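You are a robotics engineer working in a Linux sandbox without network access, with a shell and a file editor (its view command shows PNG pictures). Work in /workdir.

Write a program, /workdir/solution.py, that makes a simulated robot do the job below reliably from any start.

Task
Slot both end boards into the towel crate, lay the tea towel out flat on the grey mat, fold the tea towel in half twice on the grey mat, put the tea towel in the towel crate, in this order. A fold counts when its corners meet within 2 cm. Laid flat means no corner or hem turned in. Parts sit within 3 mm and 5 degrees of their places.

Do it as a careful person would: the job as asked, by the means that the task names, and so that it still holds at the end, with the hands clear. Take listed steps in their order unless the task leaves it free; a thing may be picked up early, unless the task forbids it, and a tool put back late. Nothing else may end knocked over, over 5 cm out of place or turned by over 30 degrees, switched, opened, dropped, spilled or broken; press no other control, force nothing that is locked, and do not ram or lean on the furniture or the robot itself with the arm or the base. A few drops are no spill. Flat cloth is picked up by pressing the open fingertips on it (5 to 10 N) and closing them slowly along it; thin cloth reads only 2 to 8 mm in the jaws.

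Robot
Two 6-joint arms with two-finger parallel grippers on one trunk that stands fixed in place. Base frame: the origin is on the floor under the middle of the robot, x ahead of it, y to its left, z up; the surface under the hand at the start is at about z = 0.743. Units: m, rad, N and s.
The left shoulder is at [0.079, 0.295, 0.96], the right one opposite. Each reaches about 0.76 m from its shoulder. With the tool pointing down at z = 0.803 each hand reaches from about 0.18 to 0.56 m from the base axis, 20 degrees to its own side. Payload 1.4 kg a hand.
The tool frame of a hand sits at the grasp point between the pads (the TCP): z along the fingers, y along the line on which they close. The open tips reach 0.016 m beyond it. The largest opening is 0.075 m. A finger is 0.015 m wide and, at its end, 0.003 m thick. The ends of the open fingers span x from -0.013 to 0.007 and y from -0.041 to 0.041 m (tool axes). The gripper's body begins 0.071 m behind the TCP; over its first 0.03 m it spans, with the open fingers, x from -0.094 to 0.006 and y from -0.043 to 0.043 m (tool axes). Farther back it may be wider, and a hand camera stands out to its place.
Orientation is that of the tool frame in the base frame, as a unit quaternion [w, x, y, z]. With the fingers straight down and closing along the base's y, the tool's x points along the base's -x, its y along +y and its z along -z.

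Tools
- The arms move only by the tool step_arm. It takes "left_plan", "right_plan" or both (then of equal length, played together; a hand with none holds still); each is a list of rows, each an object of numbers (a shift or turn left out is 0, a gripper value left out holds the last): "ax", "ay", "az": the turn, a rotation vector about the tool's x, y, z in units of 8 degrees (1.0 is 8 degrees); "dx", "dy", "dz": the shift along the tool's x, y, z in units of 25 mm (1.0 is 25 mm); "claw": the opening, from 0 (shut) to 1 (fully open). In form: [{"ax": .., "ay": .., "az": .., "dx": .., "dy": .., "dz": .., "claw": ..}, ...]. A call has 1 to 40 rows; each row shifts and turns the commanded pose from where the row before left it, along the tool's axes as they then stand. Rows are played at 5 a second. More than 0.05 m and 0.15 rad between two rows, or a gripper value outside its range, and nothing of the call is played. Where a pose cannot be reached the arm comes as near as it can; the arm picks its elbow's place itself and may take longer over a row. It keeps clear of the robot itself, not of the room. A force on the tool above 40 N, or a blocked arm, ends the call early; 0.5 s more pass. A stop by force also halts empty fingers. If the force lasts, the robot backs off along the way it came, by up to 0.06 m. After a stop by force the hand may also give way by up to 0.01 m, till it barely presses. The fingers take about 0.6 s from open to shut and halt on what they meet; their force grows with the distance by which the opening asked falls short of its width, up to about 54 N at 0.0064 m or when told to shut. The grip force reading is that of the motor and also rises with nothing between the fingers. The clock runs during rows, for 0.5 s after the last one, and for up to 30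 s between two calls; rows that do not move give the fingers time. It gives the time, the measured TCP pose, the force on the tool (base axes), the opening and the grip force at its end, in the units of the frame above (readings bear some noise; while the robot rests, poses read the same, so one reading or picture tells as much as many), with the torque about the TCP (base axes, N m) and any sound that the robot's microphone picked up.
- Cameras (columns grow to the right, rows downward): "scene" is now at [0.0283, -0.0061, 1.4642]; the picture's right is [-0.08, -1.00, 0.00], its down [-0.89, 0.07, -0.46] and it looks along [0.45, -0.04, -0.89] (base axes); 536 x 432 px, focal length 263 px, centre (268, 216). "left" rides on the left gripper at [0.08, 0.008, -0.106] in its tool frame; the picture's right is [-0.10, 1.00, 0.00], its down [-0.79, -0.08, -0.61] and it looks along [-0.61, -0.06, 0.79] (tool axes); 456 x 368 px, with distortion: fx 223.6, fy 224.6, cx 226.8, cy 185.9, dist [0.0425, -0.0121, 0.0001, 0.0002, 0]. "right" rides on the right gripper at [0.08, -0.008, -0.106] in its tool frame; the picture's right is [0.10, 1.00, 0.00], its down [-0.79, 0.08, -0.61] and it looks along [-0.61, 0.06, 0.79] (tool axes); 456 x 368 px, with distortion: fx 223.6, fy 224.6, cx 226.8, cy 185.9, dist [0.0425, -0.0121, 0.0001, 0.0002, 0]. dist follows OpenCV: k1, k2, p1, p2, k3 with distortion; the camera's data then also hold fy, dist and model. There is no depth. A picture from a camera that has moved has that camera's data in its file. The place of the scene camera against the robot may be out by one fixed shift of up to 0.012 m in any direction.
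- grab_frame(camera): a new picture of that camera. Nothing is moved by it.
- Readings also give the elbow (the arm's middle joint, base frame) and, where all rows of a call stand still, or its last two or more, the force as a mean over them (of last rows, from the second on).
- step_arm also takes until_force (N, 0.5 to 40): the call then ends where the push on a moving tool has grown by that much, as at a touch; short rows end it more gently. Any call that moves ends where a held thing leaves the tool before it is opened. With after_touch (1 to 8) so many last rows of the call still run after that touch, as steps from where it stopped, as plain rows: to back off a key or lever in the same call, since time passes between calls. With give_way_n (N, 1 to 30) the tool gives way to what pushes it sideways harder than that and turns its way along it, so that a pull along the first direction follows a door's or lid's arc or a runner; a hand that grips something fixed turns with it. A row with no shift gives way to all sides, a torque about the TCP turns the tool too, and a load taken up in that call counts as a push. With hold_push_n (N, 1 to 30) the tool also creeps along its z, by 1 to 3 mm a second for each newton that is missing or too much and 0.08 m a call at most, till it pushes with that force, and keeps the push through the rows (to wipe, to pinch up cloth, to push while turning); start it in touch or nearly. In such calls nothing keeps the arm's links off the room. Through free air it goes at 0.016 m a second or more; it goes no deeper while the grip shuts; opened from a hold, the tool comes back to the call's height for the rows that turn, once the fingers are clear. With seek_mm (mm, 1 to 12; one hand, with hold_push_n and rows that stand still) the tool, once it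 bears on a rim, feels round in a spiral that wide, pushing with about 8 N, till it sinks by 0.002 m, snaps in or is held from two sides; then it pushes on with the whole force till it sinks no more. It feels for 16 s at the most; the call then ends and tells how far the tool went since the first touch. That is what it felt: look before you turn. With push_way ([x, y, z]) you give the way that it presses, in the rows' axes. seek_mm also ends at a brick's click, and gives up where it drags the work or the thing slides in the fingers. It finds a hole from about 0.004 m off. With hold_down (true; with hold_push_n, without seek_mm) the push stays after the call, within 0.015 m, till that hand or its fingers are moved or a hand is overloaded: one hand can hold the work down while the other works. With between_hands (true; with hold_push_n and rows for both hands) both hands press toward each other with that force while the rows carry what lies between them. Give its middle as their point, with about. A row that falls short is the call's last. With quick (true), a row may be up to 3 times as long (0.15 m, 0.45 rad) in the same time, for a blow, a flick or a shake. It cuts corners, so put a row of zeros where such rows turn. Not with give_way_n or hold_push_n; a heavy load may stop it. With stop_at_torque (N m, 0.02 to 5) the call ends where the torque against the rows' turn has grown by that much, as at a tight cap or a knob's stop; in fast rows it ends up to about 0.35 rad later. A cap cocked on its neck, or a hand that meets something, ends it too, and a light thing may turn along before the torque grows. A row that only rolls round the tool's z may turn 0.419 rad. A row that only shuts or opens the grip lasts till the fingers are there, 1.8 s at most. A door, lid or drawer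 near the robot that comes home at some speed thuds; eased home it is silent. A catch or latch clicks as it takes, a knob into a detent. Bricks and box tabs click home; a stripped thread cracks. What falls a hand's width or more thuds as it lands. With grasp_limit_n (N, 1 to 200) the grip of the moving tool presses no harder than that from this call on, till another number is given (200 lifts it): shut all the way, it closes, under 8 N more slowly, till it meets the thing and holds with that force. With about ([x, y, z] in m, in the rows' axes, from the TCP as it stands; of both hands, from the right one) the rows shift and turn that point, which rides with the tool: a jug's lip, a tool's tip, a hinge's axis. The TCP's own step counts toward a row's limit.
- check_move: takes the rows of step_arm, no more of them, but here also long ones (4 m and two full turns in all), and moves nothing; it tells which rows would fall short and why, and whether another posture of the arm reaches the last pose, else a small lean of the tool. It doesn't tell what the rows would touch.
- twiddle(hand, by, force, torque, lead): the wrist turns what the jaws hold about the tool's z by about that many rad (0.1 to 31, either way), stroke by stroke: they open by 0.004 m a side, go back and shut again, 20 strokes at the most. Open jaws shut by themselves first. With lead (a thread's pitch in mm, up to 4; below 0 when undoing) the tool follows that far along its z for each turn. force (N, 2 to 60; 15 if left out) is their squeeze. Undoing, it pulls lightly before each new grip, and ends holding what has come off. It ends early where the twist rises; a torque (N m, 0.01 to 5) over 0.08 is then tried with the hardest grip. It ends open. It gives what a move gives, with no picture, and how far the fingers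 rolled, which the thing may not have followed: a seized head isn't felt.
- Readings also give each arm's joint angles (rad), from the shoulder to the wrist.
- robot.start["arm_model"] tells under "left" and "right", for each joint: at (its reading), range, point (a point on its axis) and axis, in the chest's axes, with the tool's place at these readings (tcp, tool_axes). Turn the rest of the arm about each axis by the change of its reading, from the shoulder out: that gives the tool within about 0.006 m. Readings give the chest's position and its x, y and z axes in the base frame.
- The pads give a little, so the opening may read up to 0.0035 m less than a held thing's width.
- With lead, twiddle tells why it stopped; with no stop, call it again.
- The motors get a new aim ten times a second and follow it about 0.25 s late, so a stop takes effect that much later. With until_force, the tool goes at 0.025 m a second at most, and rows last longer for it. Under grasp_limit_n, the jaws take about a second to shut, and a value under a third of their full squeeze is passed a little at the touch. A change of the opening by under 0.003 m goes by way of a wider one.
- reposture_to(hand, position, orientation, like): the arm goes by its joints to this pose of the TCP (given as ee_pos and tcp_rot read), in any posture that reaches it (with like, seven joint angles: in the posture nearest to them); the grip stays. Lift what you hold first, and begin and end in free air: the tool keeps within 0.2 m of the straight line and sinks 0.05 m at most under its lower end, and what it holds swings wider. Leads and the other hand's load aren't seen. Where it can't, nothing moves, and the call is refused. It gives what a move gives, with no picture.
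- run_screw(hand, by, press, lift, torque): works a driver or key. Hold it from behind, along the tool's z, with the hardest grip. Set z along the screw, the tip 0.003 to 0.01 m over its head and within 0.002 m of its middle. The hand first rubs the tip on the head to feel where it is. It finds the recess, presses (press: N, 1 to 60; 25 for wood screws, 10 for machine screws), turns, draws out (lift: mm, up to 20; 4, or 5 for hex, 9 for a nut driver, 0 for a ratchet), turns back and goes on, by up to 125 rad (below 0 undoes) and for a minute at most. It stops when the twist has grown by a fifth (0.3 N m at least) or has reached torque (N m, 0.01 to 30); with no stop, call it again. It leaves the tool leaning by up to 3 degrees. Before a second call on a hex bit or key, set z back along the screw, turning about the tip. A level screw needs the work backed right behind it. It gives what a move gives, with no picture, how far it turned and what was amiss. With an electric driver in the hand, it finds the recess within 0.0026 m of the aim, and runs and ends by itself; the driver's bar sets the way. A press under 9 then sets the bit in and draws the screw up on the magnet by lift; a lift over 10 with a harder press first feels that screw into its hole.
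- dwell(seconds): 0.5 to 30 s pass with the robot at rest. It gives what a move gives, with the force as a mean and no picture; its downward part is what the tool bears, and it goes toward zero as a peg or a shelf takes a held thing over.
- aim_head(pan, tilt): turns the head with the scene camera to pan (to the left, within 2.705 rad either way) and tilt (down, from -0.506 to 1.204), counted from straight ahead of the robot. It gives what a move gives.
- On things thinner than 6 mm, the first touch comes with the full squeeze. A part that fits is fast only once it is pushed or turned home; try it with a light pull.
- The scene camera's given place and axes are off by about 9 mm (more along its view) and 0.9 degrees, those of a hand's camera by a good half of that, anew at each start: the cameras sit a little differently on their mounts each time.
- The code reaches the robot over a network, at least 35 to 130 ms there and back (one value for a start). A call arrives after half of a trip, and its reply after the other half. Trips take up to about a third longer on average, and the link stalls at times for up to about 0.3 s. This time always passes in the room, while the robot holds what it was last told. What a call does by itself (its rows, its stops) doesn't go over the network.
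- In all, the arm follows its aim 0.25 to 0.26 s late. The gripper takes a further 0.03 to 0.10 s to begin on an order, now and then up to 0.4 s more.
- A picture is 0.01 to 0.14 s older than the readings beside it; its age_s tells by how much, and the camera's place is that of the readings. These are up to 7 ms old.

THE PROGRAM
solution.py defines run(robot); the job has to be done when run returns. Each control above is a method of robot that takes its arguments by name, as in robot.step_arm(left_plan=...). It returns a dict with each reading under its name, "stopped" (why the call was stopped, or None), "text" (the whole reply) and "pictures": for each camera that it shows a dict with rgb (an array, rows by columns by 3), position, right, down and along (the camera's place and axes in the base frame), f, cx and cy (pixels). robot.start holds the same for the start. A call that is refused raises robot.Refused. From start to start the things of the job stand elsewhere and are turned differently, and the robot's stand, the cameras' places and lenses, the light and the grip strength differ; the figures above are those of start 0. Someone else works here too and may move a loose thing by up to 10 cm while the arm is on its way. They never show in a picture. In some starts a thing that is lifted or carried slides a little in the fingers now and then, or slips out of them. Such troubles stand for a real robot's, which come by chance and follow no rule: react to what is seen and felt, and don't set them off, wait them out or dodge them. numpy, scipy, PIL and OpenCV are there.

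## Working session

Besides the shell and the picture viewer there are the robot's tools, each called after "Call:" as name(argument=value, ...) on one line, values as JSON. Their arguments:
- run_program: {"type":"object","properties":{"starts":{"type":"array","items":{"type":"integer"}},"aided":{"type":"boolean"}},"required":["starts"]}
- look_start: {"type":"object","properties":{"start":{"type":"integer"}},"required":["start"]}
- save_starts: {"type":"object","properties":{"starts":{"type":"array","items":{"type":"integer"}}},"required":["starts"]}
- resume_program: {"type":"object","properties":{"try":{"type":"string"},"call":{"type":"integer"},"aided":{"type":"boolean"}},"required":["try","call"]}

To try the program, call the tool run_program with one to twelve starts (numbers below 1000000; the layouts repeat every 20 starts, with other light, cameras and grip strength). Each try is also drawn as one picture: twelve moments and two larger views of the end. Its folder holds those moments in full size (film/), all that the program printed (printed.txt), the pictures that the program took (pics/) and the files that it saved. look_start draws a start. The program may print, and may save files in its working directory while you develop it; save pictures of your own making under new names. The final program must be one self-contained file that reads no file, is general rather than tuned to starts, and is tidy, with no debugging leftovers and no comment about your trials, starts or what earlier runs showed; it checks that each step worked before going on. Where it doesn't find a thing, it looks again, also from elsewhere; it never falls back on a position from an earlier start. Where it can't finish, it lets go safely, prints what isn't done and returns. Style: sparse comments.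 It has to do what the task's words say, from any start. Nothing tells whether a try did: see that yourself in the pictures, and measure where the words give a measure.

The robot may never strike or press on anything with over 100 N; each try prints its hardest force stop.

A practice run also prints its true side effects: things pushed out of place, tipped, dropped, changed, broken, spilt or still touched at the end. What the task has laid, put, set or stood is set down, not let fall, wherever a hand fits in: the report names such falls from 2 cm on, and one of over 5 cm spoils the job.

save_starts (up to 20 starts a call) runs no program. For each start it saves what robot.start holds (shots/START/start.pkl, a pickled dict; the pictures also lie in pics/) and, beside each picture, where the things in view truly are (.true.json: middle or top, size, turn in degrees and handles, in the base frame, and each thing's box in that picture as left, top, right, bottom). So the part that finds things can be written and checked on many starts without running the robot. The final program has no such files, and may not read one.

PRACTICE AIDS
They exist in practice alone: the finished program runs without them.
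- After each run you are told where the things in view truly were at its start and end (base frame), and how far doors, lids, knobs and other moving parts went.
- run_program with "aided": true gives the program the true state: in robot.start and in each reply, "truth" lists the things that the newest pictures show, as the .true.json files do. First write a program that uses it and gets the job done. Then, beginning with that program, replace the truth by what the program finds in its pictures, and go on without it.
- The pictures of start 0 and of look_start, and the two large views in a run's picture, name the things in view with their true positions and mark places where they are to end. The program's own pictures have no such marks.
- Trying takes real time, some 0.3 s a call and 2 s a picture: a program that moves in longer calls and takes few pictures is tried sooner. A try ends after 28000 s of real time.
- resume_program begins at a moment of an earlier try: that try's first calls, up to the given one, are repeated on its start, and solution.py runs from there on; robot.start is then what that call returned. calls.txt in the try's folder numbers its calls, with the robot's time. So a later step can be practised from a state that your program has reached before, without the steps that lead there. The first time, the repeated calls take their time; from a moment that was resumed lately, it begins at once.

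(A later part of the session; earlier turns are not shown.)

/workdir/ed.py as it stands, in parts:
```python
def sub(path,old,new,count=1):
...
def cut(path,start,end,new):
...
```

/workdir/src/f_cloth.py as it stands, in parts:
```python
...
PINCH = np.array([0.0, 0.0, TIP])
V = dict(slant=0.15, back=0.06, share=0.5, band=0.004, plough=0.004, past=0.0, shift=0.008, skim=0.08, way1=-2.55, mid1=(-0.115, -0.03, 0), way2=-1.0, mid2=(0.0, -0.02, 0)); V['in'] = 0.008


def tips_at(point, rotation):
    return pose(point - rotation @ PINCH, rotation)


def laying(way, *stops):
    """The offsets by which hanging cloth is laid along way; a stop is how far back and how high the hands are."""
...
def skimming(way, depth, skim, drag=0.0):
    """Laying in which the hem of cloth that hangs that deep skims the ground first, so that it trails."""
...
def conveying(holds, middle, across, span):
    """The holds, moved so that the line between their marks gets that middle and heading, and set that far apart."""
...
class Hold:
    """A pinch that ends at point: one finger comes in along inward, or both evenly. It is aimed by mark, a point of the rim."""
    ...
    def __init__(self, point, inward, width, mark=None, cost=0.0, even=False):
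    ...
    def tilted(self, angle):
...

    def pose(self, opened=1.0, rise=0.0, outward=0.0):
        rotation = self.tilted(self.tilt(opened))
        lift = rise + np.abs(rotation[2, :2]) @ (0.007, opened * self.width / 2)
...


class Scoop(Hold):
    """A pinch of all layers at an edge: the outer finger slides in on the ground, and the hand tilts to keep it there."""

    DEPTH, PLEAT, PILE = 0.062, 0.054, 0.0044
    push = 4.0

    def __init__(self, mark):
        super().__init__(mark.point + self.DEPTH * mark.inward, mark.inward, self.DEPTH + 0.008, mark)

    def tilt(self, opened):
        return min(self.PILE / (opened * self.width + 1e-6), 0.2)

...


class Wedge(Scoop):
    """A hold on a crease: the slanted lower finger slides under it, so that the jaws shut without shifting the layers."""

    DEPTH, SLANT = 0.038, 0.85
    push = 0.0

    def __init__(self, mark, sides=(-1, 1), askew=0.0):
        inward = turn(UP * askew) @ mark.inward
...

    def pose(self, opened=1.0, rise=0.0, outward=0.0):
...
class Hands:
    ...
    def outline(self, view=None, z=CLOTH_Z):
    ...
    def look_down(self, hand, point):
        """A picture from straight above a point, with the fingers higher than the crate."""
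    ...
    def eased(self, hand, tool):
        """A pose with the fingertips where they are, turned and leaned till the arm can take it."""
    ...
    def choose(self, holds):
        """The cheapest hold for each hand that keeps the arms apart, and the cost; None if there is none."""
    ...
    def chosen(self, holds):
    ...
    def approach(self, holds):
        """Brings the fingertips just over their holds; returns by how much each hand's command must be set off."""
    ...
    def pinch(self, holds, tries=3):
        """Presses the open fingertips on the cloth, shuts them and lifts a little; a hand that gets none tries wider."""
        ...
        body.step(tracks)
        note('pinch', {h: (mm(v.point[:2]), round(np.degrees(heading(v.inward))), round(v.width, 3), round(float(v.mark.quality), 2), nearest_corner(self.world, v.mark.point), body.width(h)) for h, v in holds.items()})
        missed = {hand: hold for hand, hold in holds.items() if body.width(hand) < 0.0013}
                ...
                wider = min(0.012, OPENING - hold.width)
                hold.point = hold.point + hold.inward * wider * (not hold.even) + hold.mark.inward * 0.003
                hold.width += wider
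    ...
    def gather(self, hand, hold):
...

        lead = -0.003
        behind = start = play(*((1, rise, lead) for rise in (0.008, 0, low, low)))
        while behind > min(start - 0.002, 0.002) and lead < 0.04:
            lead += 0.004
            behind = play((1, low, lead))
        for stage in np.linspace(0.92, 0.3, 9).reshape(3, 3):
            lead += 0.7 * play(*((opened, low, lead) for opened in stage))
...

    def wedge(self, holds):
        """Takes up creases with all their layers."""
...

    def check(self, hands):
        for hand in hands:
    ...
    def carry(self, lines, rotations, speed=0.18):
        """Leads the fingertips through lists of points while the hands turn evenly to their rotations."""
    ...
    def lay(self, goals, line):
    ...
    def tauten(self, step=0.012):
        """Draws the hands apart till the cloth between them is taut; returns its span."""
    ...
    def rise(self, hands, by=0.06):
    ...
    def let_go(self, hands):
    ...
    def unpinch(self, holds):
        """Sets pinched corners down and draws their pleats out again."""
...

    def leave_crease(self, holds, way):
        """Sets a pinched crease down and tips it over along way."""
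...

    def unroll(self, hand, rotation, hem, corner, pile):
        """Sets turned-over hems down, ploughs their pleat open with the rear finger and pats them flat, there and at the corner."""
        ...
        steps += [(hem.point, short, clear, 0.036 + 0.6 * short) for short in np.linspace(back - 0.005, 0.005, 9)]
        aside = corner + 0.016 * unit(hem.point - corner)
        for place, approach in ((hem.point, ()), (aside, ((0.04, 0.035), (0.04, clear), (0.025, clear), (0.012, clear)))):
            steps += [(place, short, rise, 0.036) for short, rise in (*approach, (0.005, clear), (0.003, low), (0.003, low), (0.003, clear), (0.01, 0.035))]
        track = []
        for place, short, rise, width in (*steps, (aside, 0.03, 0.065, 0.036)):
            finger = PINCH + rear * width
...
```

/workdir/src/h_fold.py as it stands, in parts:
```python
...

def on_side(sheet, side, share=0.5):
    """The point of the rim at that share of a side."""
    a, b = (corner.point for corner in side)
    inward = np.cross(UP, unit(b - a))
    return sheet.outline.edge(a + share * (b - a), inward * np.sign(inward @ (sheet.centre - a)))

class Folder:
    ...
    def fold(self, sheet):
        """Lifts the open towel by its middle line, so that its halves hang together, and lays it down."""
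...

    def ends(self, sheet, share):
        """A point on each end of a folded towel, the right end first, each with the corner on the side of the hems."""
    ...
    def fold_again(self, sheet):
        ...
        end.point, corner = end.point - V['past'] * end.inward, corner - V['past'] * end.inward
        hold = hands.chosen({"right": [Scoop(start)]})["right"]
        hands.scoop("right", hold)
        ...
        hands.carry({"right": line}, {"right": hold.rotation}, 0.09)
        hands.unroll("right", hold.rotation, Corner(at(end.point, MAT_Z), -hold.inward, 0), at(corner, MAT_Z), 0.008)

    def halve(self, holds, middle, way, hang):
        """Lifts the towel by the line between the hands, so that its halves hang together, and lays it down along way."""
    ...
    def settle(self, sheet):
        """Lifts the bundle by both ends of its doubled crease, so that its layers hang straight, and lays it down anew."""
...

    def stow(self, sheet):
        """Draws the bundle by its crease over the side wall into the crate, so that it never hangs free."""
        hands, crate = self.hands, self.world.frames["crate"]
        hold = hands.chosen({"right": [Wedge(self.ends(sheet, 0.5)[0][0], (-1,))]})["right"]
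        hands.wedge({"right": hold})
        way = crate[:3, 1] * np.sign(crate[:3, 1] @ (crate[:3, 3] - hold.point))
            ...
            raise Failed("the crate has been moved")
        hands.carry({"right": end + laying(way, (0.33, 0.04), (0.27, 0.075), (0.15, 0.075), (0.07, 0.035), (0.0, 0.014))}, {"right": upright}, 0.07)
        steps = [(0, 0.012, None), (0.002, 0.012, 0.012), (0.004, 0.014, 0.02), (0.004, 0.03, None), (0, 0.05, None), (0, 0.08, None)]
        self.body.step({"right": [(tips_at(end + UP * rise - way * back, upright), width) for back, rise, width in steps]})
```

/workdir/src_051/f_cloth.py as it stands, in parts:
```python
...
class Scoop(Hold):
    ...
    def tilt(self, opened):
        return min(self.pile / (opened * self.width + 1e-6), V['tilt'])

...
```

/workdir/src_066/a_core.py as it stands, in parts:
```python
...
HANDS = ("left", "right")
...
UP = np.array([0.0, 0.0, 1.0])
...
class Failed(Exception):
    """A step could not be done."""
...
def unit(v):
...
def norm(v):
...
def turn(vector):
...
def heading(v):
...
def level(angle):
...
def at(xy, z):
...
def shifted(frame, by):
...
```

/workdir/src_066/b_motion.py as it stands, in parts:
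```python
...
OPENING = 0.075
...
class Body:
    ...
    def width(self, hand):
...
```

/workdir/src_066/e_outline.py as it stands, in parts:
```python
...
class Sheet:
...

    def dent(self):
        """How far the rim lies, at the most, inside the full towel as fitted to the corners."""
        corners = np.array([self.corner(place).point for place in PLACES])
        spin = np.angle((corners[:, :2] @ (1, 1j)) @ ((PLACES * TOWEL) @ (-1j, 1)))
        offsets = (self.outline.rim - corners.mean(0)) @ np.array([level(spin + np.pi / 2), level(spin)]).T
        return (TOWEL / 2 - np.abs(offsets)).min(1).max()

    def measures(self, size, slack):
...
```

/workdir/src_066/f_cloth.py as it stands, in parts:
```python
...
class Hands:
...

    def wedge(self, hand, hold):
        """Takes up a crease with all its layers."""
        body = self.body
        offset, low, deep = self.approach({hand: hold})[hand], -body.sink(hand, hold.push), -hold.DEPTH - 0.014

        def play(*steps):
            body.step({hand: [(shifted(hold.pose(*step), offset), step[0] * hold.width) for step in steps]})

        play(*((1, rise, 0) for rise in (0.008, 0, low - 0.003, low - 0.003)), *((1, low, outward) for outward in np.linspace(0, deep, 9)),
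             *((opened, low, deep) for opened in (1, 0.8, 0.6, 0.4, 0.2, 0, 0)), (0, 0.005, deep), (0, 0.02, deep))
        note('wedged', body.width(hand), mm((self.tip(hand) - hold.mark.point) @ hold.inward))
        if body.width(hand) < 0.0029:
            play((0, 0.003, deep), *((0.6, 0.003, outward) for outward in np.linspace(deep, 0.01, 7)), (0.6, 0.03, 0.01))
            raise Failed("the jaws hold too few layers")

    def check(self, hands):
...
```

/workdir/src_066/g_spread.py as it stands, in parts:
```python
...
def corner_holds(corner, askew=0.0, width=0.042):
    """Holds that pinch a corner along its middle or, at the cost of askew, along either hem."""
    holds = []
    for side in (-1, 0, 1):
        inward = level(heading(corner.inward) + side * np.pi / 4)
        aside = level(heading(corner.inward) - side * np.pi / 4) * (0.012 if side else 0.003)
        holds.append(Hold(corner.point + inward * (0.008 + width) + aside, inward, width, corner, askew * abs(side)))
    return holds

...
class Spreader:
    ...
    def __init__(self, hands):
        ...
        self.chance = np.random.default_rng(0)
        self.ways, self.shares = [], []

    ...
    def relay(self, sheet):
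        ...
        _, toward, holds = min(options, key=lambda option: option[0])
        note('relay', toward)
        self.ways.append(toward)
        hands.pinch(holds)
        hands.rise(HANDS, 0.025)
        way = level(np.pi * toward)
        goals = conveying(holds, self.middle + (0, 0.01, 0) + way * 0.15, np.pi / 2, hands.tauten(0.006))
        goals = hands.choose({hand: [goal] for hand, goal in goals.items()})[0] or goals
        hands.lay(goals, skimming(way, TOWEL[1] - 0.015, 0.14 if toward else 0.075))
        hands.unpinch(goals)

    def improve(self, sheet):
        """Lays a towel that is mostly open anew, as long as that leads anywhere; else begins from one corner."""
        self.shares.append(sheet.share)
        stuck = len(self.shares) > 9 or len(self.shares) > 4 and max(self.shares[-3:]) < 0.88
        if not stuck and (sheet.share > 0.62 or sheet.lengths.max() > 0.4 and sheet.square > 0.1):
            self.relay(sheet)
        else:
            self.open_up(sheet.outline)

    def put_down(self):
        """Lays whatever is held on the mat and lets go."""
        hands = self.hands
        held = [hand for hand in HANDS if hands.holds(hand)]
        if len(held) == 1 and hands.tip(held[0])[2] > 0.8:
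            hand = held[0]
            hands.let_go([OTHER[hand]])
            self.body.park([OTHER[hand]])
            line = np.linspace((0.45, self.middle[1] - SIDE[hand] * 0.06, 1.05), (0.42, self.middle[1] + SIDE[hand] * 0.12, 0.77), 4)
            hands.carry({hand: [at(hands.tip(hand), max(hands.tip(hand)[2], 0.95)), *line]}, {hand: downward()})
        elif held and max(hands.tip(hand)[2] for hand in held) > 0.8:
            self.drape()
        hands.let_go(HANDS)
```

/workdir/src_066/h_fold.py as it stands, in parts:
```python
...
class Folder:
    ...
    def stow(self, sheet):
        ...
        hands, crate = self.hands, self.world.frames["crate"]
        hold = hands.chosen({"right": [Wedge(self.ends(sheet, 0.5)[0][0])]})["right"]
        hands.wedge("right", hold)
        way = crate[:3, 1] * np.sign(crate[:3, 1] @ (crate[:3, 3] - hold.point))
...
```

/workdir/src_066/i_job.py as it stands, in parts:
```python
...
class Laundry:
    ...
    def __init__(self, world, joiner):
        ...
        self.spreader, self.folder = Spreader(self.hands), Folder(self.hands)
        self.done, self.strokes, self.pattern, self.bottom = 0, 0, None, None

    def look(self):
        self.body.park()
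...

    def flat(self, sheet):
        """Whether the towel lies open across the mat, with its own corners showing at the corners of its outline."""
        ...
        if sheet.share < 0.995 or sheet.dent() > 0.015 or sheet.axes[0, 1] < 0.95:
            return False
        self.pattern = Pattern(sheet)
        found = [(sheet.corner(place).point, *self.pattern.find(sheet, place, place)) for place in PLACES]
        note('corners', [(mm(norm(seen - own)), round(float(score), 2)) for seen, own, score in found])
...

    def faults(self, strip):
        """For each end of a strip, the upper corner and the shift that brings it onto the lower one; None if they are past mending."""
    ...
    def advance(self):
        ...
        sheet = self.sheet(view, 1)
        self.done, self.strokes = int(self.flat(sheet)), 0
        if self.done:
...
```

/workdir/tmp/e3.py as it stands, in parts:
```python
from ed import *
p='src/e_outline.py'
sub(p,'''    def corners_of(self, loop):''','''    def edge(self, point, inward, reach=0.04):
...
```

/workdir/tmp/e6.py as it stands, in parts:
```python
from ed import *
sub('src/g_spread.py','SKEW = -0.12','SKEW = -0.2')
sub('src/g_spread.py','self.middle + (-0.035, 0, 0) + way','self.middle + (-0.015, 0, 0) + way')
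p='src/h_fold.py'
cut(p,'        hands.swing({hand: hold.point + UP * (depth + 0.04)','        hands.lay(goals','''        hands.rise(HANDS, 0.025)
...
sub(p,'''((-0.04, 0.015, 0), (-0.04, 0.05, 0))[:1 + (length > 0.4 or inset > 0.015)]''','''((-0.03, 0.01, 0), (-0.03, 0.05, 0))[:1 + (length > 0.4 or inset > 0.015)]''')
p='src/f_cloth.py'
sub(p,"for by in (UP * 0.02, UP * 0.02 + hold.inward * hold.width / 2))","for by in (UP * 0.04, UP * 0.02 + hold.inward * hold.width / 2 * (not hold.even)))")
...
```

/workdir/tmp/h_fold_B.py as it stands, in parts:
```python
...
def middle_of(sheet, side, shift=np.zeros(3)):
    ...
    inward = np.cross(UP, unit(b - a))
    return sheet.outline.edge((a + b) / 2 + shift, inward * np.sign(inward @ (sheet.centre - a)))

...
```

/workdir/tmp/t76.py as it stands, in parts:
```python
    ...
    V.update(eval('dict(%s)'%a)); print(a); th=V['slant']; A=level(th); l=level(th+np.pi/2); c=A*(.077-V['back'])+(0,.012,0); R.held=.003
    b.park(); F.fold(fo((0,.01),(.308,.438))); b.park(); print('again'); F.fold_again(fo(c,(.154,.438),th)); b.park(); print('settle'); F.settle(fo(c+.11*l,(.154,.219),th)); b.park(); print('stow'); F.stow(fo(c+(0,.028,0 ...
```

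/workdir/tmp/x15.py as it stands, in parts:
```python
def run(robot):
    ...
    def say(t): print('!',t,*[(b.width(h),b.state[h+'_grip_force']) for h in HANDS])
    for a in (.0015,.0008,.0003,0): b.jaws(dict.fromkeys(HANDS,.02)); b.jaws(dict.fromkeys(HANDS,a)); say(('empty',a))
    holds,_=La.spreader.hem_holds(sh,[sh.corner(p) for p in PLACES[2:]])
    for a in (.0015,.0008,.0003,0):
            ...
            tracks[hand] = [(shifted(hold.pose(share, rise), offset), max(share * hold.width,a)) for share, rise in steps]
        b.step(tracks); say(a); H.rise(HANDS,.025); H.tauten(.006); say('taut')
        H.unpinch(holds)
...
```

Call:
resume_program(try="018_start1", call=257, aided=true)

```text
start 1: the program ran to its end; ended at 575 s after 63 calls; force stops 0; side effects: none; picture: runs/070_start1/film.png
truly, at the start (base frame, m): end board middle [0.223, 0.329, 0.778], turned -82.0 degrees; end board middle [0.273, 0.336, 0.778], turned -82.0 degrees; tea towel middle [0.498, 0.309, 0.759], its own corners [[0.451, 0.386, 0.741], [0.403, 0.274, 0.741], [0.595, 0.3, 0.741], [0.554, 0.376, 0.741]], 24% lying open; grey mat top [0.445, -0.07, 0.743], turned -90.0 degrees; towel crate top [0.405, -0.465, 0.748], turned -90.0 degrees; board rest middle [0.248, 0.332, 0.75], turned -82.0 degrees
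truly, at the end (base frame, m): end board middle [0.234, -0.469, 0.781], turned 90.0 degrees; end board middle [0.564, -0.473, 0.781], turned -90.0 degrees; tea towel middle [0.411, -0.053, 0.746], its own corners [[0.33, 0.168, 0.744], [0.594, 0.132, 0.744], [0.524, -0.294, 0.744], [0.264, -0.219, 0.744]], 91% lying open; grey mat top [0.445, -0.07, 0.743], turned -90.0 degrees; towel crate top [0.4, -0.47, 0.748], turned -91.0 degrees; board rest middle [0.247, 0.332, 0.75], turned -82.0 degrees; towel crate middle [0.4, -0.47, 0.77], turned -91.0 degrees
! ('empty', 0.0015) (0.0021, 0.0) (0.0023, 0.1)
! ('empty', 0.0008) (0.0002, 45.8) (0.0, 46.2)
! ('empty', 0.0003) (0.0001, 46.6) (0.0002, 46.0)
! ('empty', 0) (0.0, 46.5) (0.0003, 46.0)
! 0.0015 (0.0015, 60.2) (0.0026, 13.4)
! taut (0.0015, 59.6) (0.0026, 13.9)
! 0.0008 (0.0021, 21.0) (0.0023, 29.5)
! taut (0.0021, 20.7) (0.0023, 29.3)
! 0.0003 (0.0028, 17.5) (0.0025, 19.6)
! taut (0.0028, 17.0) (0.0025, 19.8)
! 0 (0.0017, 31.5) (0.0023, 26.3)
! taut (0.0019, 31.9) (0.0023, 26.5)
wall 142 cpu 3
```

```bash
cd /workdir && python3 tmp/sum.py runs/052_*
```

```text
100 B181 |114:.23 h44 nb s34 |153:.98 q0088 d26 aw |169:1.04 q9096 d18 aw |185:1.04 q8088 d22 aw |201:1.03 q9088 d19 to s31 |221:.94 q8698 aw |237:1.03 q9789 d13 FLAT S1(6,11) S2(25) |269:.27 h33 s12 F(t hand out of reach, a) |290:.20 h27 s15 |311:.19 h25 s17 |332:.21 h40 |355:.50 h46 |378:.52 h52 s34 |399:.51 h42 |422:.39 h40 s32 |445:.43 h51 s34 |466:.50 h45 nb s30
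101 B188 |117:.23 h43 s33 |142:.29 h49 s32 |164:.58 h37 s31 |188:.62 q0608 h55 |212:.53 h45 nb s34 |250:.86 q6287 aw |266:1.03 q9857 d7 FLAT S1(4,4) S2(25) |302:.26 h10 F(towel is no longer whe) |325:.16 h47 s32 |351:.51 h38 s34 |376:.43 h44 nb s34 |415:.68 q5479 aw |433:1.00 q9007 d19 to s33 |454:.97 q7278 d18 aw |470:1.00 q6189 d14 FLAT S1(3,11)
102 B183 |104:.23 h48 |128:.58 h33 s34 |154:.88 q0789 aw |176:1.05 q9796 d3 FLAT S1(6,6) S2(19) |209:.27 h51 s33 |231:.47 h47 nb s32 |268:.74 q0038 aw |285:1.03 q8668 d10 FLAT S1(4,6) S2(68) |319:.28 h30 s15 F(ped in row 24 (left ha) |340:.15 h17 F(towel is out of reach) |355:.17 F(towel is no longer whe) |361:.17 h24 s23 |383:.43 h50 nb s34 |422:.88 q7580 aw s34 |445:1.03 q9840 d8 FLAT
103 B172 |105:.23 h48 nb |145:.48 h49 nb s34 |183:.87 q9179 aw |199:1.05 q9898 d2 FLAT S1(21,8) S2(27) |230:.26 h26 s18 |252:.30 h42 n0 |278:.51 h48 nb s32 |316:.83 q0076 aw F(towel is no longer whe) |328:.80 q0004 to s33 |344:.81 q0820 aw s31 |360:.98 q0960 d21 to s33 |374:.89 q7808 to |391:.90 q9354 aw |407:1.03 q8058 d11 aw |423:1.02 q8049 d12 FLAT S1(4,4) S2(35) |454:.28 h21 s08 F(ped in row 23 (left ha) |480:.20 h53 nb
104 B180 |107:.23 h46 nb |146:.52 h48 nb s34 |184:.87 q3076 aw |200:1.05 q9976 d3 FLAT S1(20,7) S2(19) S3(22)
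105 B183 |116:.23 h29 s31 |140:.51 h42 nb s33 |179:.49 aw |198:.48 h54 nb s32 |240:.87 q0348 aw |256:1.01 q8977 d24 to |272:1.02 q8836 d9 aw |288:1.02 q7969 d23 to |304:1.02 q6858 d11 aw |320:1.02 q6762 d19 to |336:.96 q6835 d28 aw |354:.99 q9888 d28 aw |370:.98 q7864 d27 to |387:.94 q7808 h50 nb s34 |424:.79 q5074 aw s32 |440:.97 q8143 d23 to s33 |461:.99 q5035 d26 aw |477:1.00 q8040 d18 to |493:.96 q2088 d27 aw |508:1.01 q7009 d17 to s34
106 B198 |122:.23 h42 |146:.74 q0295 aw s32 |164:.87 q0898 aw s31 |180:.84 q0880 to s28 |196:.78 q0580 aw s28 |212:.87 q0880 h48 n0 |237:.30 h39 nb s29 |279:.63 q7039 aw s28 |296:.92 q9708 to s32 |311:.90 q9659 aw F(towel is no longer whe) |323:.87 q8709 to s32 |339:.93 q6400 to s31 |355:.96 q7804 d33 aw F(towel is no longer whe) |367:.90 q5704 to s31 |383:.98 q8007 d27 aw s28 |404:.96 q5707 d23 to s32 |419:.91 q8009 h49 nb s34 |457:.42 h37 |481:.56 h41 nb s33
107 B176 |107:.24 h45 s34 |132:.49 h50 nb s34 |170:.89 q2288 aw |187:1.05 q9767 d5 FLAT S1(6,4) S2(19) |222:.28 h41 |247:.32 h44 |272:.33 h43 nb |309:.87 q3057 aw |325:1.05 q0609 d9 FLAT S1(15,34) S2(24) |359:.28 h49 s34 |383:.37 h45 s30 |406:.35 h38 nb s34 |444:.58 h54 n0 |469:.56 h48 s34
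108 B258 |164:.23 h47 |190:.38 h35 |214:.75 q0018 aw s33 |236:.95 q9078 aw s33 |257:1.02 q9697 d8 FLAT S1(6,4) S2(27) |290:.27 h45 F(towel is out of reach) |305:.22 h38 s33 |330:.27 h56 nb |369:.85 q3058 aw |385:1.04 q9775 d6 FLAT S1(4,4) S2(37) |419:.27 h27 s19 |442:.38 h42 nb s33 |479:.84 q0177 aw F(towel is no longer whe) |496:.82 q6600 to |514:.96 q0847 d37 aw s34
109 B188 |110:.23 h45 nb |149:.47 h52 nb s33 |187:.87 q4069 aw |204:1.04 q9908 d11 to |225:.99 q0816 d16 aw |242:1.03 q8809 d17 to s34 |263:1.00 q8818 d11 to |279:1.02 q2808 d10 aw s33 |295:.98 q8907 d35 to |311:1.01 q1026 d17 aw |333:1.01 q8276 d13 FLAT S1(9,44) |350:.54 aw |371:.56 h46 nb |409:.84 q1279 aw |425:1.03 q0967 d13 aw s34 |446:1.00 q0877 d22 aw |462:1.03 q0839 d11 to s34 |478:.99 q5639 d17 aw
110 B190 |116:.23 h47 nb |156:.61 q7660 h51 nb s34 |194:.42 h42 n0 |221:.33 h49 |246:.46 h51 nb s34 |283:.56 h54 nb s32 |320:.97 q6069 d18 aw s34 |341:.98 q6909 d26 to s34 |363:1.03 q6509 d8 aw |381:1.04 q8896 d6 FLAT S1(8,1) S2(49) S3(57)
111 B282 |161:.22 h46 s32 |186:.28 h29 s28 |210:.29 h39 nb s34 |251:.73 q0068 aw |269:1.02 q7569 d20 aw |291:1.06 q8487 d5 FLAT S1(56,25) S2(214) |325:.32 h36 nb |363:.67 q2095 aw |380:1.05 q8877 d5 FLAT S1(10,3) S2(45) |412:.27 h39 |438:.43 h50 nb s34 |475:.88 q2064 aw |497:1.05 q8786 d5 FLAT
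```

```bash
cd /workdir && ./py tmp/looks3.py 6 0.75 "look (1\.|0\.[89])" 052_start100 052_start103 052_start106 052_start110
```

```text
(no output)
```

View /workdir/tmp/v.png

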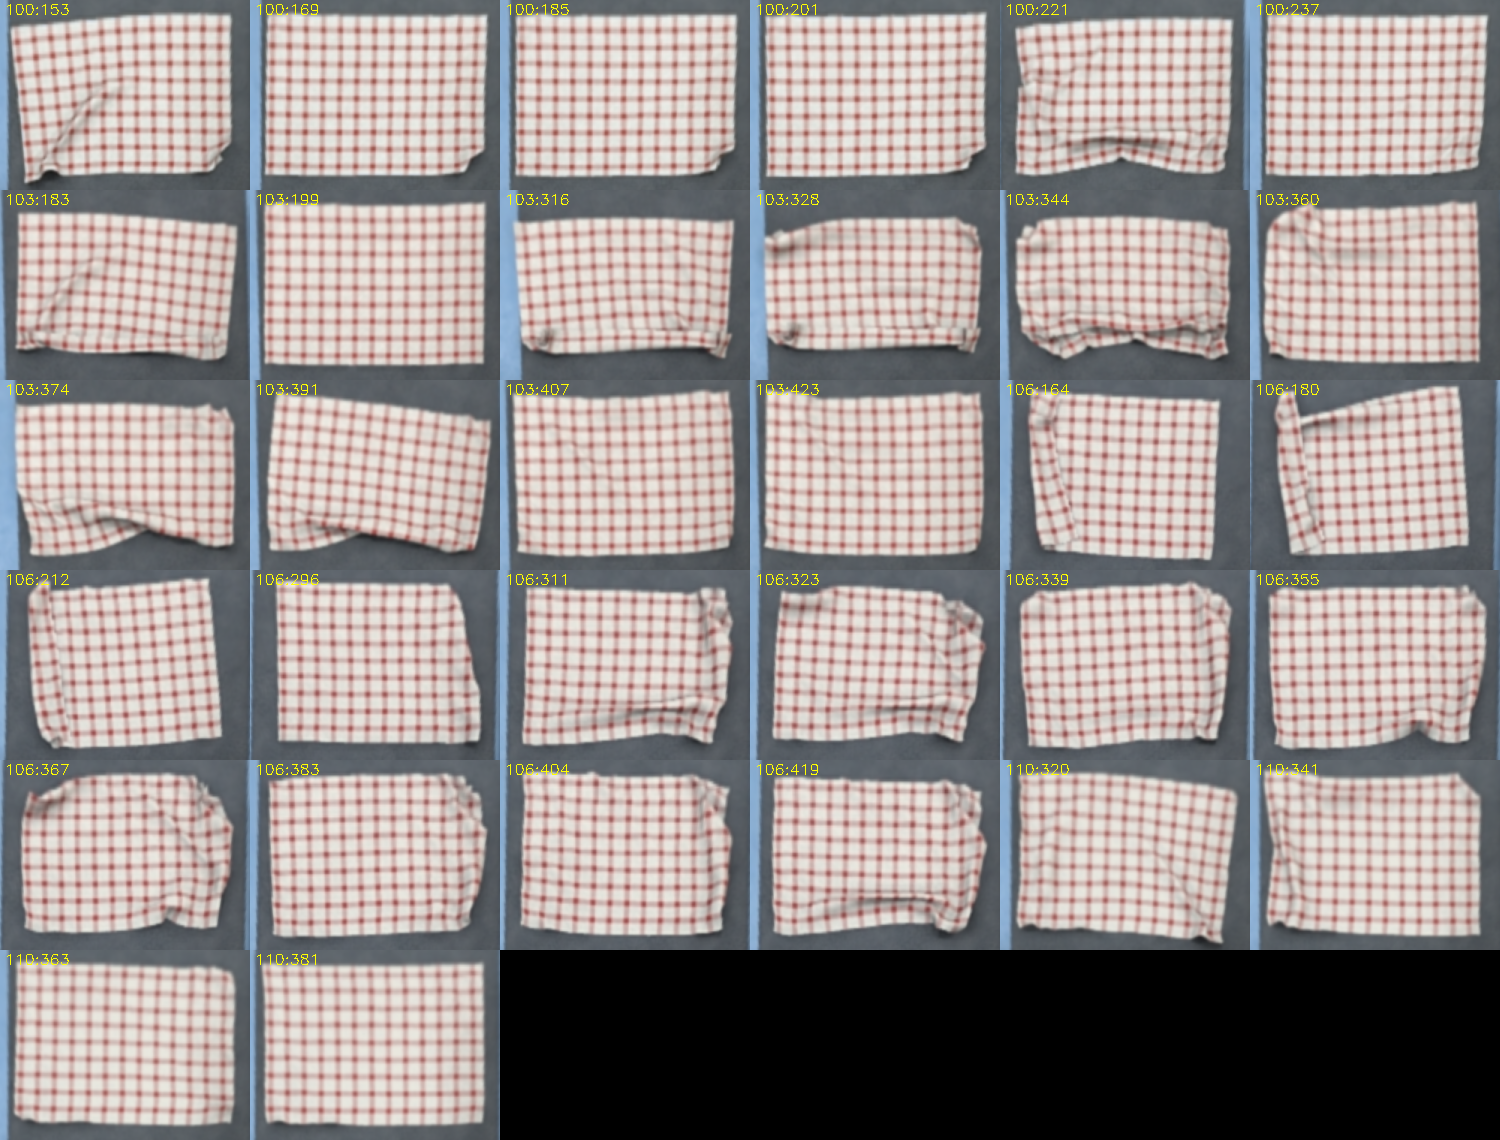

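```bash
cd /workdir && python3 - <<'EOF'
s=open('tmp/x15.py').read()
s=s.replace("    for a in (.0015,.0008,.0003,0): b.jaws(dict.fromkeys(HANDS,.02)); b.jaws(dict.fromkeys(HANDS,a)); say(('empty',a))\n","")
s=s.replace("for a in (.0015,.0008,.0003,0):","for a,g in ((.003,200),(.0022,200),(0,4),(0,9)):").replace("b.step(tracks); say(a)","b.step(tracks,grasp_limit_n=g); say((a,g))").replace("H.tauten(.006); say('taut')","say(('taut',H.tauten(.006)))")
open('tmp/x15.py','w').write(s)
EOF
./mkres tmp/x15.py 018_start1:257; python3 - <<'EOF'
import pickle,glob,numpy as np,collections
D=collections.defaultdict(list)
for f in glob.glob('runs/052_start10[0-3]/log.pkl'):
    for n,k,o in pickle.load(open(f,'rb')):
        for h in('left','right'):
            w=o.get(h+'_grip_width',1)
            if w<.0105: D[round(w*2000)/2].append(o[h+'_grip_force'])
for k in sorted(D): print(k,len(D[k]),np.percentile(D[k],(10,50,90)).round())
EOF
```

```text
0.0 6 [ 0. 13. 42.]
0.5 1 [37. 37. 37.]
1.5 33 [26. 58. 60.]
2.0 317 [22. 49. 59.]
2.5 629 [17. 34. 59.]
3.0 143 [ 8. 16. 60.]
3.5 111 [ 8. 16. 60.]
4.0 48 [ 7. 16. 54.]
4.5 13 [ 6.  9. 13.]
5.0 16 [6. 8. 9.]
5.5 5 [ 7.  8. 10.]
6.0 1 [6. 6. 6.]
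6.5 11 [ 7. 17. 24.]
7.0 84 [40. 60. 60.]
7.5 126 [50. 54. 59.]
8.0 5 [15. 15. 40.]
```

Call:
resume_program(try="018_start1", call=257, aided=true)

```text
start 1: the program ran to its end; ended at 567 s after 56 calls; force stops 0; side effects: none; picture: runs/071_start1/film.png
truly, at the start (base frame, m): end board middle [0.223, 0.329, 0.778], turned -82.0 degrees; end board middle [0.273, 0.336, 0.778], turned -82.0 degrees; tea towel middle [0.498, 0.309, 0.759], its own corners [[0.451, 0.386, 0.741], [0.403, 0.274, 0.741], [0.595, 0.3, 0.741], [0.554, 0.376, 0.741]], 24% lying open; grey mat top [0.445, -0.07, 0.743], turned -90.0 degrees; towel crate top [0.405, -0.465, 0.748], turned -90.0 degrees; board rest middle [0.248, 0.332, 0.75], turned -82.0 degrees
truly, at the end (base frame, m): end board middle [0.234, -0.469, 0.781], turned 90.0 degrees; end board middle [0.564, -0.473, 0.781], turned -90.0 degrees; tea towel middle [0.406, -0.036, 0.747], its own corners [[0.317, 0.195, 0.748], [0.589, 0.142, 0.744], [0.516, -0.275, 0.744], [0.255, -0.208, 0.744]], 88% lying open; grey mat top [0.445, -0.07, 0.743], turned -90.0 degrees; towel crate top [0.4, -0.47, 0.748], turned -91.0 degrees; board rest middle [0.247, 0.332, 0.75], turned -82.0 degrees; towel crate middle [0.4, -0.47, 0.77], turned -91.0 degrees
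! (0.003, 200) (0.003, 1.6) (0.003, 2.8)
! ('taut', 0.3699843724333549) (0.0029, 2.4) (0.0026, 3.1)
! (0.0022, 200) (0.0031, 4.0) (0.0025, 37.1)
! ('taut', 0.34936729147319734) (0.0021, 4.5) (0.0025, 37.0)
! (0, 4) (0.0019, 5.0) (0.0029, 4.1)
! ('taut', 0.3553577780697494) (0.0021, 5.5) (0.0031, 4.6)
! (0, 9) (0.0022, 54.6) (0.0029, 22.4)
! ('taut', 0.34610045484670837) (0.0025, 12.8) (0.0029, 22.6)
wall 144 cpu 3
```

```bash
cd /workdir && cat > tmp/e.py <<'EOF'
from ed import *
import re
F='src/f_cloth.py'; Hf='src/h_fold.py'; G='src/g_spread.py'; O='src/e_outline.py'; I='src/i_job.py'
cut(F,'V = dict(','\n\n\ndef tips_at',"V = dict(slant=0.2, back=0.08, share=0.5, plough=0.004, past=0.003, shift=0.008, pre=0.012, lean=0.6, grip=200)")
cut(Hf,'    def halve(','    def stow(','')
cut(F,'    def wedge(self','    def check(self','''    def wedge(self, hand, hold):
        """Takes up a crease with all its layers."""
        body, offset, deep = self.body, self.approach({hand: hold})[hand], -hold.DEPTH

        def play(*steps):
            body.step({hand: [(shifted(hold.pose(*step), offset), step[0] * hold.width) for step in steps]})

        play(*((1, rise, 0) for rise in (0.008, 0, -0.005, -0.005, -0.002)), *((1, -0.0015, outward) for outward in np.linspace(0, deep, 9)),
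             *((opened, -0.003, deep) for opened in (1, 0.8, 0.6, 0.4, 0.2, 0, 0)), (0, 0.005, deep), (0, 0.02, deep))
        note('wedged', body.width(hand), mm((self.tip(hand) - hold.mark.point) @ hold.inward))
        if body.width(hand) < 0.0029:
            play((0, 0.003, deep), *((0.6, 0.003, outward) for outward in np.linspace(deep, 0.01, 7)), (0.6, 0.03, 0.01))
            raise Failed("the jaws hold too few layers")

''')
cut(F,'    def __init__(self, mark, sides','    def pose(self, opened=1.0, rise=0.0, outward=0.0):\n        rotation = self.tilted(self.SLANT)','''    def __init__(self, mark):
        Hold.__init__(self, mark.point - 0.012 * mark.inward, mark.inward, 0.05, mark)
        self.sides = (-1,)

''')
sub(F,'DEPTH, SLANT = 0.038, 0.85','DEPTH, SLANT = 0.052, 0.85')
sub(Hf,'''Wedge(self.ends(sheet, 0.5)[0][0], (-1,))]})["right"]
        hands.wedge({"right": hold})''','''Wedge(self.ends(sheet, 0.5)[0][0])]})["right"]
        hands.wedge("right", hold)''')
sub(F,'''        lead = -0.003
        behind = start = play(*((1, rise, lead) for rise in (0.008, 0, low, low)))
        while behind > min(start - 0.002, 0.002) and lead < 0.04:
            lead += 0.004
            behind = play((1, low, lead))
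''','''        lead, hold.pile = -0.003 - V['pre'], 0.001 if V['pre'] else Scoop.pile
        behind = start = play(*((1, rise, lead) for rise in (0.008, 0, low, low)))
        while behind > min(start - 0.002 - V['pre'], 0.002) and lead < 0.04:
            lead += max(0.004, 0.7 * behind)
            behind = play((1, low, lead))
        hold.pile = Scoop.pile
''')
sub(F,'''    DEPTH, PLEAT, PILE = 0.062, 0.054, 0.0044
    push = 4.0''','''    DEPTH, PLEAT = 0.062, 0.054
    push, pile = 4.0, 0.0044''')
sub(F,'self.PILE /','self.pile /')
sub(F,'def unroll(self, hand, rotation, hem, corner, pile):','def unroll(self, hand, rotation, hem, corners, pile):')
cut(F,'        aside = corner + 0.016','        track = []\n        for place, short','''        press = [(0.005, clear), (0.003, low), (0.003, low), (0.003, clear), (0.01, 0.035)]
        steps += [(hem.point, short, rise, 0.036) for short, rise in press]
        for corner in corners:
            aside = corner + 0.014 * unit(hem.point - corner)
            steps += [(aside + inside * (hem.point - aside), short, rise, 0.036) for inside, short, rise in
                      ((0.7, 0.05, 0.035), (0.7, 0.06, clear), (0.45, 0.06, clear), (0.2, 0.052, clear), (0, 0.04, clear), (0, 0.028, clear), (0, 0.016, clear))]
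            steps += [(aside, short, rise, 0.036) for short, rise in press]
''')
cut(Hf,'    def ends(self','        hold = hands.chosen({"right": [Scoop(start)]})','''    def end(self, sheet, side):
        """The middle of the left (1) or right (-1) end of a folded towel."""
        return on_side(sheet, [sheet.corner(np.array([side, far])) for far in (-1, 1)])

    def fold_again(self, sheet):
        """Brings one end of the strip onto the other."""
        hands, start, end = self.hands, self.end(sheet, -1), self.end(sheet, 1)
        corners = [at(sheet.corner(place).point - V['past'] * end.inward, MAT_Z) for place in PLACES[::-3]]
        end.point = end.point - V['past'] * end.inward
''')
sub(Hf,'at(corner, MAT_Z), 0.008)','corners, 0.008)')
sub(Hf,'self.ends(sheet, 0.5)[0][0]','self.end(sheet, -1)')
sub(Hf,'''        hands.carry({"right": end + laying(way, (0.33, 0.04), (0.27, 0.075), (0.15, 0.075), (0.07, 0.035), (0.0, 0.014))}, {"right": upright}, 0.07)
''','''        stops = np.array([(0.35, 0.03, 0), (0.33, 0.04, 0), (0.27, 0.075, 0.5), (0.15, 0.075, 1), (0.07, 0.035, 1), (0.0, 0.014, 0)])
        self.body.move("right", *(tips_at(end + UP * rise - way * back, turn(V['lean'] * lean * np.cross(way, UP)) @ upright)
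                                  for a, b in zip(stops, stops[1:]) for back, rise, lean in np.linspace(a, b, 4)), speed=0.07)
        hands.check(["right"])
''')
sub(Hf,'''def on_side(sheet, side, share=0.5):
    """The point of the rim at that share of a side."""''','''def on_side(sheet, side):
    """The point of the rim in the middle of a side."""''')
sub(Hf,'a + share * (b - a)','(a + b) / 2')

sub(F,'''    def leave_crease(''','''    def stretch(self, hand, hold):
        """Smooths the cloth at a hem: the inner finger holds it down while the outer one strokes outward."""
        offset, low = self.approach({hand: hold})[hand], -self.body.sink(hand, 8)
        steps = [(0.6, rise, 0) for rise in (0.02, 0.02, 0.008, 0, low / 2, low, low)] + [(share, low, 0) for share in np.linspace(0.6, 1, 7)]
        steps += [(1, low, outward) for outward in (0.008, 0.016, 0.022, 0.022)] + [(1, 0.005, 0.016), (1, 0.02, 0.016)]
        self.body.step({hand: [(self.eased(hand, shifted(hold.pose(*step), offset)), step[0] * hold.width) for step in steps]})
        self.rise([hand], 0.045)

    def leave_crease(''')
sub(O,'''    def dent(self):
        """How far the rim lies, at the most, inside the full towel as fitted to the corners."""''','''    def dent(self):
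        """How far the rim lies, at the most, inside the full towel as fitted to the corners, and where."""''')
sub(O,'''        offsets = (self.outline.rim - corners.mean(0)) @ np.array([level(spin + np.pi / 2), level(spin)]).T
        return (TOWEL / 2 - np.abs(offsets)).min(1).max()
''','''        axes = np.array([level(spin + np.pi / 2), level(spin)])
        offsets = (self.outline.rim - corners.mean(0)) @ axes.T
        depths = TOWEL / 2 - np.abs(offsets)
        worst = depths.min(1).argmax()
        outward = np.sign(offsets[worst]) * (depths[worst] < depths[worst].min() + 0.025) @ axes
        return depths[worst].min(), Corner(self.outline.rim[worst], -unit(outward), 0.0)
''')
cut(I,'    def flat(self','    def faults(self','''    def flaws(self, sheet):
        """The places of an open towel's rim where a hem falls short or a corner is not the towel's own, the worst first."""
        self.pattern, (depth, dent) = Pattern(sheet), sheet.dent()
        found = [(depth / 0.013, dent)]
        for place in PLACES:
            corner, (own, score) = sheet.corner(place), self.pattern.find(sheet, place, place)
            inward = -unit(place @ sheet.axes)
            tip = sheet.outline.edge(corner.point, inward)
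            found.append((max(norm(corner.point - own) / 0.012, (1 - score) / 0.12), tip))
        note('flaws', [(round(float(a), 1), mm(c.point[:2])) for a, c in found])
        return [place for size, place in sorted(found, key=lambda flaw: -flaw[0]) if size > 1]

    def spread(self, sheet):
        """Whether the towel lies flat across the mat; if not, it is smoothed or laid anew."""
        note('look', '%.2f' % sheet.share, towel_truth(self.world)[1], [round(k.quality, 1) for k in sheet.corners], mm(sheet.lengths.T.ravel()), 'dent', mm(sheet.dent()[0]))
        placed = sheet.share > 0.95 and sheet.axes[0, 1] > 0.95 and self.world.within("mat", sheet.outline.rim, MAT / 2 + 0.007).all()
        flaws = self.flaws(sheet) if placed else []
        if placed and not flaws and sheet.share > 0.995:
            return True
        self.spreader.improve(sheet, flaws)
        return False

''')
cut(I,'        self.done, self.strokes = int(self.flat','        return False\n\n    def put_down','''        folded, self.done, self.strokes = self.done == 2, 0, 0
        if folded and sheet.measures(TOWEL / 2, 0.05):
            self.spreader.unfold(sheet, self.pattern.find(sheet, PLACES[0], PLACES[2], -1)[0])
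        elif self.spread(sheet):
            dev_flat(self, sheet)
            self.done, self.spreader = 1, Spreader(self.hands)
            self.folder.fold(sheet)
''')
cut(G,'        note(\'relay\', toward)','    def put_down(self','''        note('relay', toward)
        hands.pinch(holds)
        self.lay_out(holds, toward)

    def lay_out(self, holds, toward):
        hands, way = self.hands, level(np.pi * toward)
        self.ways.append(toward)
        hands.rise(HANDS, 0.025)
        goals = conveying(holds, self.middle + (0, 0.01, 0) + way * 0.15, np.pi / 2, hands.tauten(0.006))
        goals = hands.choose({hand: [goal] for hand, goal in goals.items()})[0] or goals
        hands.lay(goals, skimming(way, TOWEL[1] - 0.015, 0.14 if toward else 0.075))
        hands.unpinch(goals)

    def unfold(self, bundle, top):
        """Opens a bundle again by its uppermost and its lowest corner, which share a long hem."""
        hands, (along, across), corner = self.hands, bundle.axes, bundle.corner(PLACES[0])
        first = hands.chosen({"right": corner_holds(Corner(top, -unit(along + across), 0.0), 0.3)})
        first["right"].mark = None
        hands.pinch(first)
        other = Corner(corner.point - 0.41 * along, unit(along - across), 0.0)
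        holds = hands.chosen({"right": corner_holds(other)[:1]})
        start, end = hands.tip("right"), holds["right"].point + UP * 0.03
        hands.carry({"right": [start + share * (end - start) + UP * 0.11 * np.sin(np.pi * share) for share in np.linspace(0.1, 1, 10)]},
                    {"right": holds["right"].rotation}, 0.12)
        for upper in (True, False):
            corner = hands.outline().corner_toward(-unit(along + across))
            note('unfold', corner.quality)
            holds |= hands.chosen({"left": corner_holds(corner, 1.5)})
            hands.pinch({"left": holds["left"]})
            if upper:
                hands.carry({"left": hands.tip("left") + [UP * 0.04 - 0.04 * across, -0.11 * across - 0.03 * along]}, {"left": holds["left"].rotation})
                hands.let_go(["left"])
        self.lay_out(holds, False)

    def smooth(self, flaw):
        """Strokes a flaw of the rim outward; returns whether a hand could get there."""
        ways = [level(heading(flaw.inward) + turned) for turned in (0, -0.4, 0.4)]
        holds = [Hold(flaw.point + 0.049 * way, way, 0.07, flaw, cost) for way, cost in zip(ways, (0, 1, 1))]
        holds, _ = min((self.hands.choose({hand: holds}) for hand in HANDS), key=lambda option: option[1])
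        note('smooth', mm(flaw.point[:2]), holds and list(holds))
        for hand, hold in (holds or {}).items():
            self.hands.stretch(hand, hold)
        return bool(holds)

    def improve(self, sheet, flaws):
        """Smooths a towel that lies open, lays one that is mostly open anew as long as that leads anywhere, or else begins from one corner."""
        self.strokes += 1
        if flaws and self.strokes + len(flaws) < 5 and self.smooth(flaws[0]):
            return
        self.strokes = 0
        self.shares.append(sheet.share)
        stuck = len(self.shares) > 9 or len(self.shares) > 4 and max(self.shares[-3:]) < 0.88
        if not stuck and (sheet.share > 0.62 or sheet.lengths.max() > 0.4 and sheet.square > 0.1):
            self.relay(sheet)
        else:
            self.open_up(sheet.outline)

''')
sub(G,'self.ways, self.shares = [], []','self.ways, self.shares, self.strokes = [], [], 0')
sub(F,"round(float(v.mark.quality), 2), nearest_corner(self.world, v.mark.point)","v.mark and round(float(v.mark.quality), 2), nearest_corner(self.world, (v.mark or v).point)")
sub(F,"hold.point = hold.point + hold.inward * wider * (not hold.even) + hold.mark.inward * 0.003","hold.point = hold.point + hold.inward * wider * (not hold.even) + (hold.mark or hold).inward * 0.003")
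EOF
python3 -c "import sys;sys.path.insert(0,'.');exec(open('tmp/e.py').read())"
python3 - <<'EOF'
s=open('/workdir/tmp/t76.py').read()
s=s.replace("print('settle'); F.settle(fo(c+.11*l,(.154,.219),th))","print('unfold'); B=fo(c+.11*l,(.154,.219),th); H.outline=lambda *a:fo(c,(.154,.438),th).outline; S.unfold(B,B.corner(PLACES[0]).point)").replace("F.stow(fo(c+(0,.028,0),(.154,.219),th))","""F.stow(B)
    sh=fo((0,.01),(.308,.438))
    for p in (*PLACES,(0,1),(0,-1),(1,0),(-1,0)): b.park(); print(p,S.smooth(Corner(sh.centre+(p*TOWEL/2)@sh.axes,-unit(np.array(p)@sh.axes),0)))""")
open('/workdir/tmp/t76.py','w').write(s)
EOF
./py tmp/t76.py 018_start1 'slant=.2'; ./py tmp/t76.py 040_start12 'slant=.2'
```

```text
slant=.2
again
unfold
stow
[1 1] True
  tight stretch smooth right [ 0.593 -0.281  0.738] [ 0.182  0.213 -0.   ]
[-1  1] True
[-1 -1] True
[ 1 -1] True
(0, 1) True
(0, -1) True
(1, 0) True
  tight stretch smooth right [ 0.443 -0.275  0.744] [ 0.706  0.168 -0.001]
  tight stretch smooth right [ 0.443 -0.283  0.744] [ 0.708  0.168 -0.004]
(-1, 0) True
slant=.2
again
unfold
stow
[1 1] True
  tight stretch smooth right [ 0.594 -0.281  0.74 ] [ 0.332  0.23  -0.002]
[-1  1] True
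[-1 -1] True
[ 1 -1] True
(0, 1) True
(0, -1) True
(1, 0) True
  tight stretch smooth right [ 0.447 -0.282  0.743] [ 0.771  0.161 -0.003]
  tight stretch smooth right [ 0.447 -0.288  0.743] [ 0.772  0.161 -0.004]
(-1, 0) True
```

```bash
cd /workdir && cat > tmp/e.py <<'EOF'
from ed import *
G='src/g_spread.py'; I='src/i_job.py'
cut(G,'        ways = [level(heading(flaw.inward)','        holds, _ = min((self.hands.choose({hand: holds})','''        holds = []
        for turned, width in itertools.product((0, -0.4, 0.4), (0.07, 0.045)):
            way = level(heading(flaw.inward) + turned)
            holds.append(Hold(flaw.point + (0.6 * width + 0.007) * way, way, width, flaw, 2 * abs(turned) - 20 * width))
            holds[-1].sweep = -0.02 * way
''')
sub(I,'''        self.done, self.strokes, self.pattern, self.bottom = 0, 0, None, None
''','''        self.done, self.strokes, self.pattern, self.bottom = 0, 0, None, None
        self.body.jaws(dict.fromkeys(HANDS, OPENING), grasp_limit_n=V['grip'])
''')
EOF
python3 -c "import sys;sys.path.insert(0,'.');exec(open('tmp/e.py').read())"
cat > tmp/x14.py <<'EOF'

def run(robot):
    V['grip']=5
    b,w=resumed(robot); J=Joiner(w); La=Laundry(w,J); H=La.hands; F=La.folder; _IDX[:]=[1,2,3,0]; V['cam']='scene'
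    def state(done):
        La.done=done; b.park(); v=w.overview(); dev_state(La,v); done and print('!',_LINES[-1]); return La.sheet(v,2*done or 1)
    sh=state(1)
    if sh.share>.4:
        F.fold_again(sh); sh=state(2); H.look_down('right',sh.centre); F.stow(sh); sh=state(3); H.look_down('right',sh.centre)
    else:
        La.spreader.unfold(sh,at(_T(La)[2],CLOTH_Z)); state(0)
EOF
./mkres tmp/x14.py 067_start1:18 067_start1:33
```

```text
(no output)
```

Call:
resume_program(try="067_start1", call=275, aided=true)

```text
start 1: the program ran to its end; ended at 599 s after 36 calls; force stops 0; side effects: none; picture: runs/072_start1/film.png
truly, at the start (base frame, m): end board middle [0.223, 0.329, 0.778], turned -82.0 degrees; end board middle [0.273, 0.336, 0.778], turned -82.0 degrees; tea towel middle [0.498, 0.309, 0.759], its own corners [[0.451, 0.386, 0.741], [0.403, 0.274, 0.741], [0.595, 0.3, 0.741], [0.554, 0.376, 0.741]], 24% lying open; grey mat top [0.445, -0.07, 0.743], turned -90.0 degrees; towel crate top [0.405, -0.465, 0.748], turned -90.0 degrees; board rest middle [0.248, 0.332, 0.75], turned -82.0 degrees
truly, at the end (base frame, m): end board middle [0.234, -0.469, 0.781], turned 90.0 degrees; end board middle [0.564, -0.473, 0.781], turned -90.0 degrees; tea towel middle [0.4, -0.451, 0.756], its own corners [[0.461, -0.36, 0.792], [0.462, -0.363, 0.794], [0.469, -0.363, 0.784], [0.425, -0.517, 0.755]], 25% lying open; grey mat top [0.445, -0.07, 0.743], turned -90.0 degrees; towel crate top [0.4, -0.47, 0.748], turned -91.0 degrees; towel crate middle [0.4, -0.47, 0.77], turned -91.0 degrees; board rest middle [0.247, 0.332, 0.75], turned -82.0 degrees
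! [3 530s] STATE 1 0.52 [441, 433, 164, 159] lt,rt,rb-lb [[-1, 3], [-435, 8], [-434, 4]] gaps [3, 4, 435]
! [22 568s] STATE 2 0.29 [216, 253, 178, 161] lt,rt,rb-lb [[1, 2], [0, 0], [-183, -59]] gaps [2, 192, 193]
! [34 597s] STATE 3 0.24 [163, 214, 157, 174] lt,rt,rb-lb [[-3, 1], [-3, 8], [-157, -36]] gaps [3, 160, 161]
wall 124 cpu 3
```

Call:
resume_program(try="067_start1", call=290, aided=true)

```text
start 1: the program ran to its end; ended at 623 s after 32 calls; force stops 0; side effects: none; picture: runs/073_start1/film.png
truly, at the start (base frame, m): end board middle [0.223, 0.329, 0.778], turned -82.0 degrees; end board middle [0.273, 0.336, 0.778], turned -82.0 degrees; tea towel middle [0.498, 0.309, 0.759], its own corners [[0.451, 0.386, 0.741], [0.403, 0.274, 0.741], [0.595, 0.3, 0.741], [0.554, 0.376, 0.741]], 24% lying open; grey mat top [0.445, -0.07, 0.743], turned -90.0 degrees; towel crate top [0.405, -0.465, 0.748], turned -90.0 degrees; board rest middle [0.248, 0.332, 0.75], turned -82.0 degrees
truly, at the end (base frame, m): end board middle [0.234, -0.469, 0.781], turned 90.0 degrees; end board middle [0.564, -0.473, 0.781], turned -90.0 degrees; tea towel middle [0.522, -0.063, 0.752], its own corners [[0.377, 0.073, 0.744], [0.529, 0.079, 0.782], [0.611, -0.203, 0.748], [0.603, -0.228, 0.749]], 40% lying open; grey mat top [0.445, -0.07, 0.743], turned -90.0 degrees; towel crate top [0.4, -0.47, 0.748], turned -91.0 degrees; board rest middle [0.247, 0.332, 0.75], turned -82.0 degrees; towel crate middle [0.4, -0.47, 0.77], turned -91.0 degrees
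! [3 562s] STATE 1 0.27 [211, 221, 164, 166] lt,rt,rb-lb [[-1, 3], [3, 10], [-12, 6]] gaps [3, 16, 16]
wall 136 cpu 2
```

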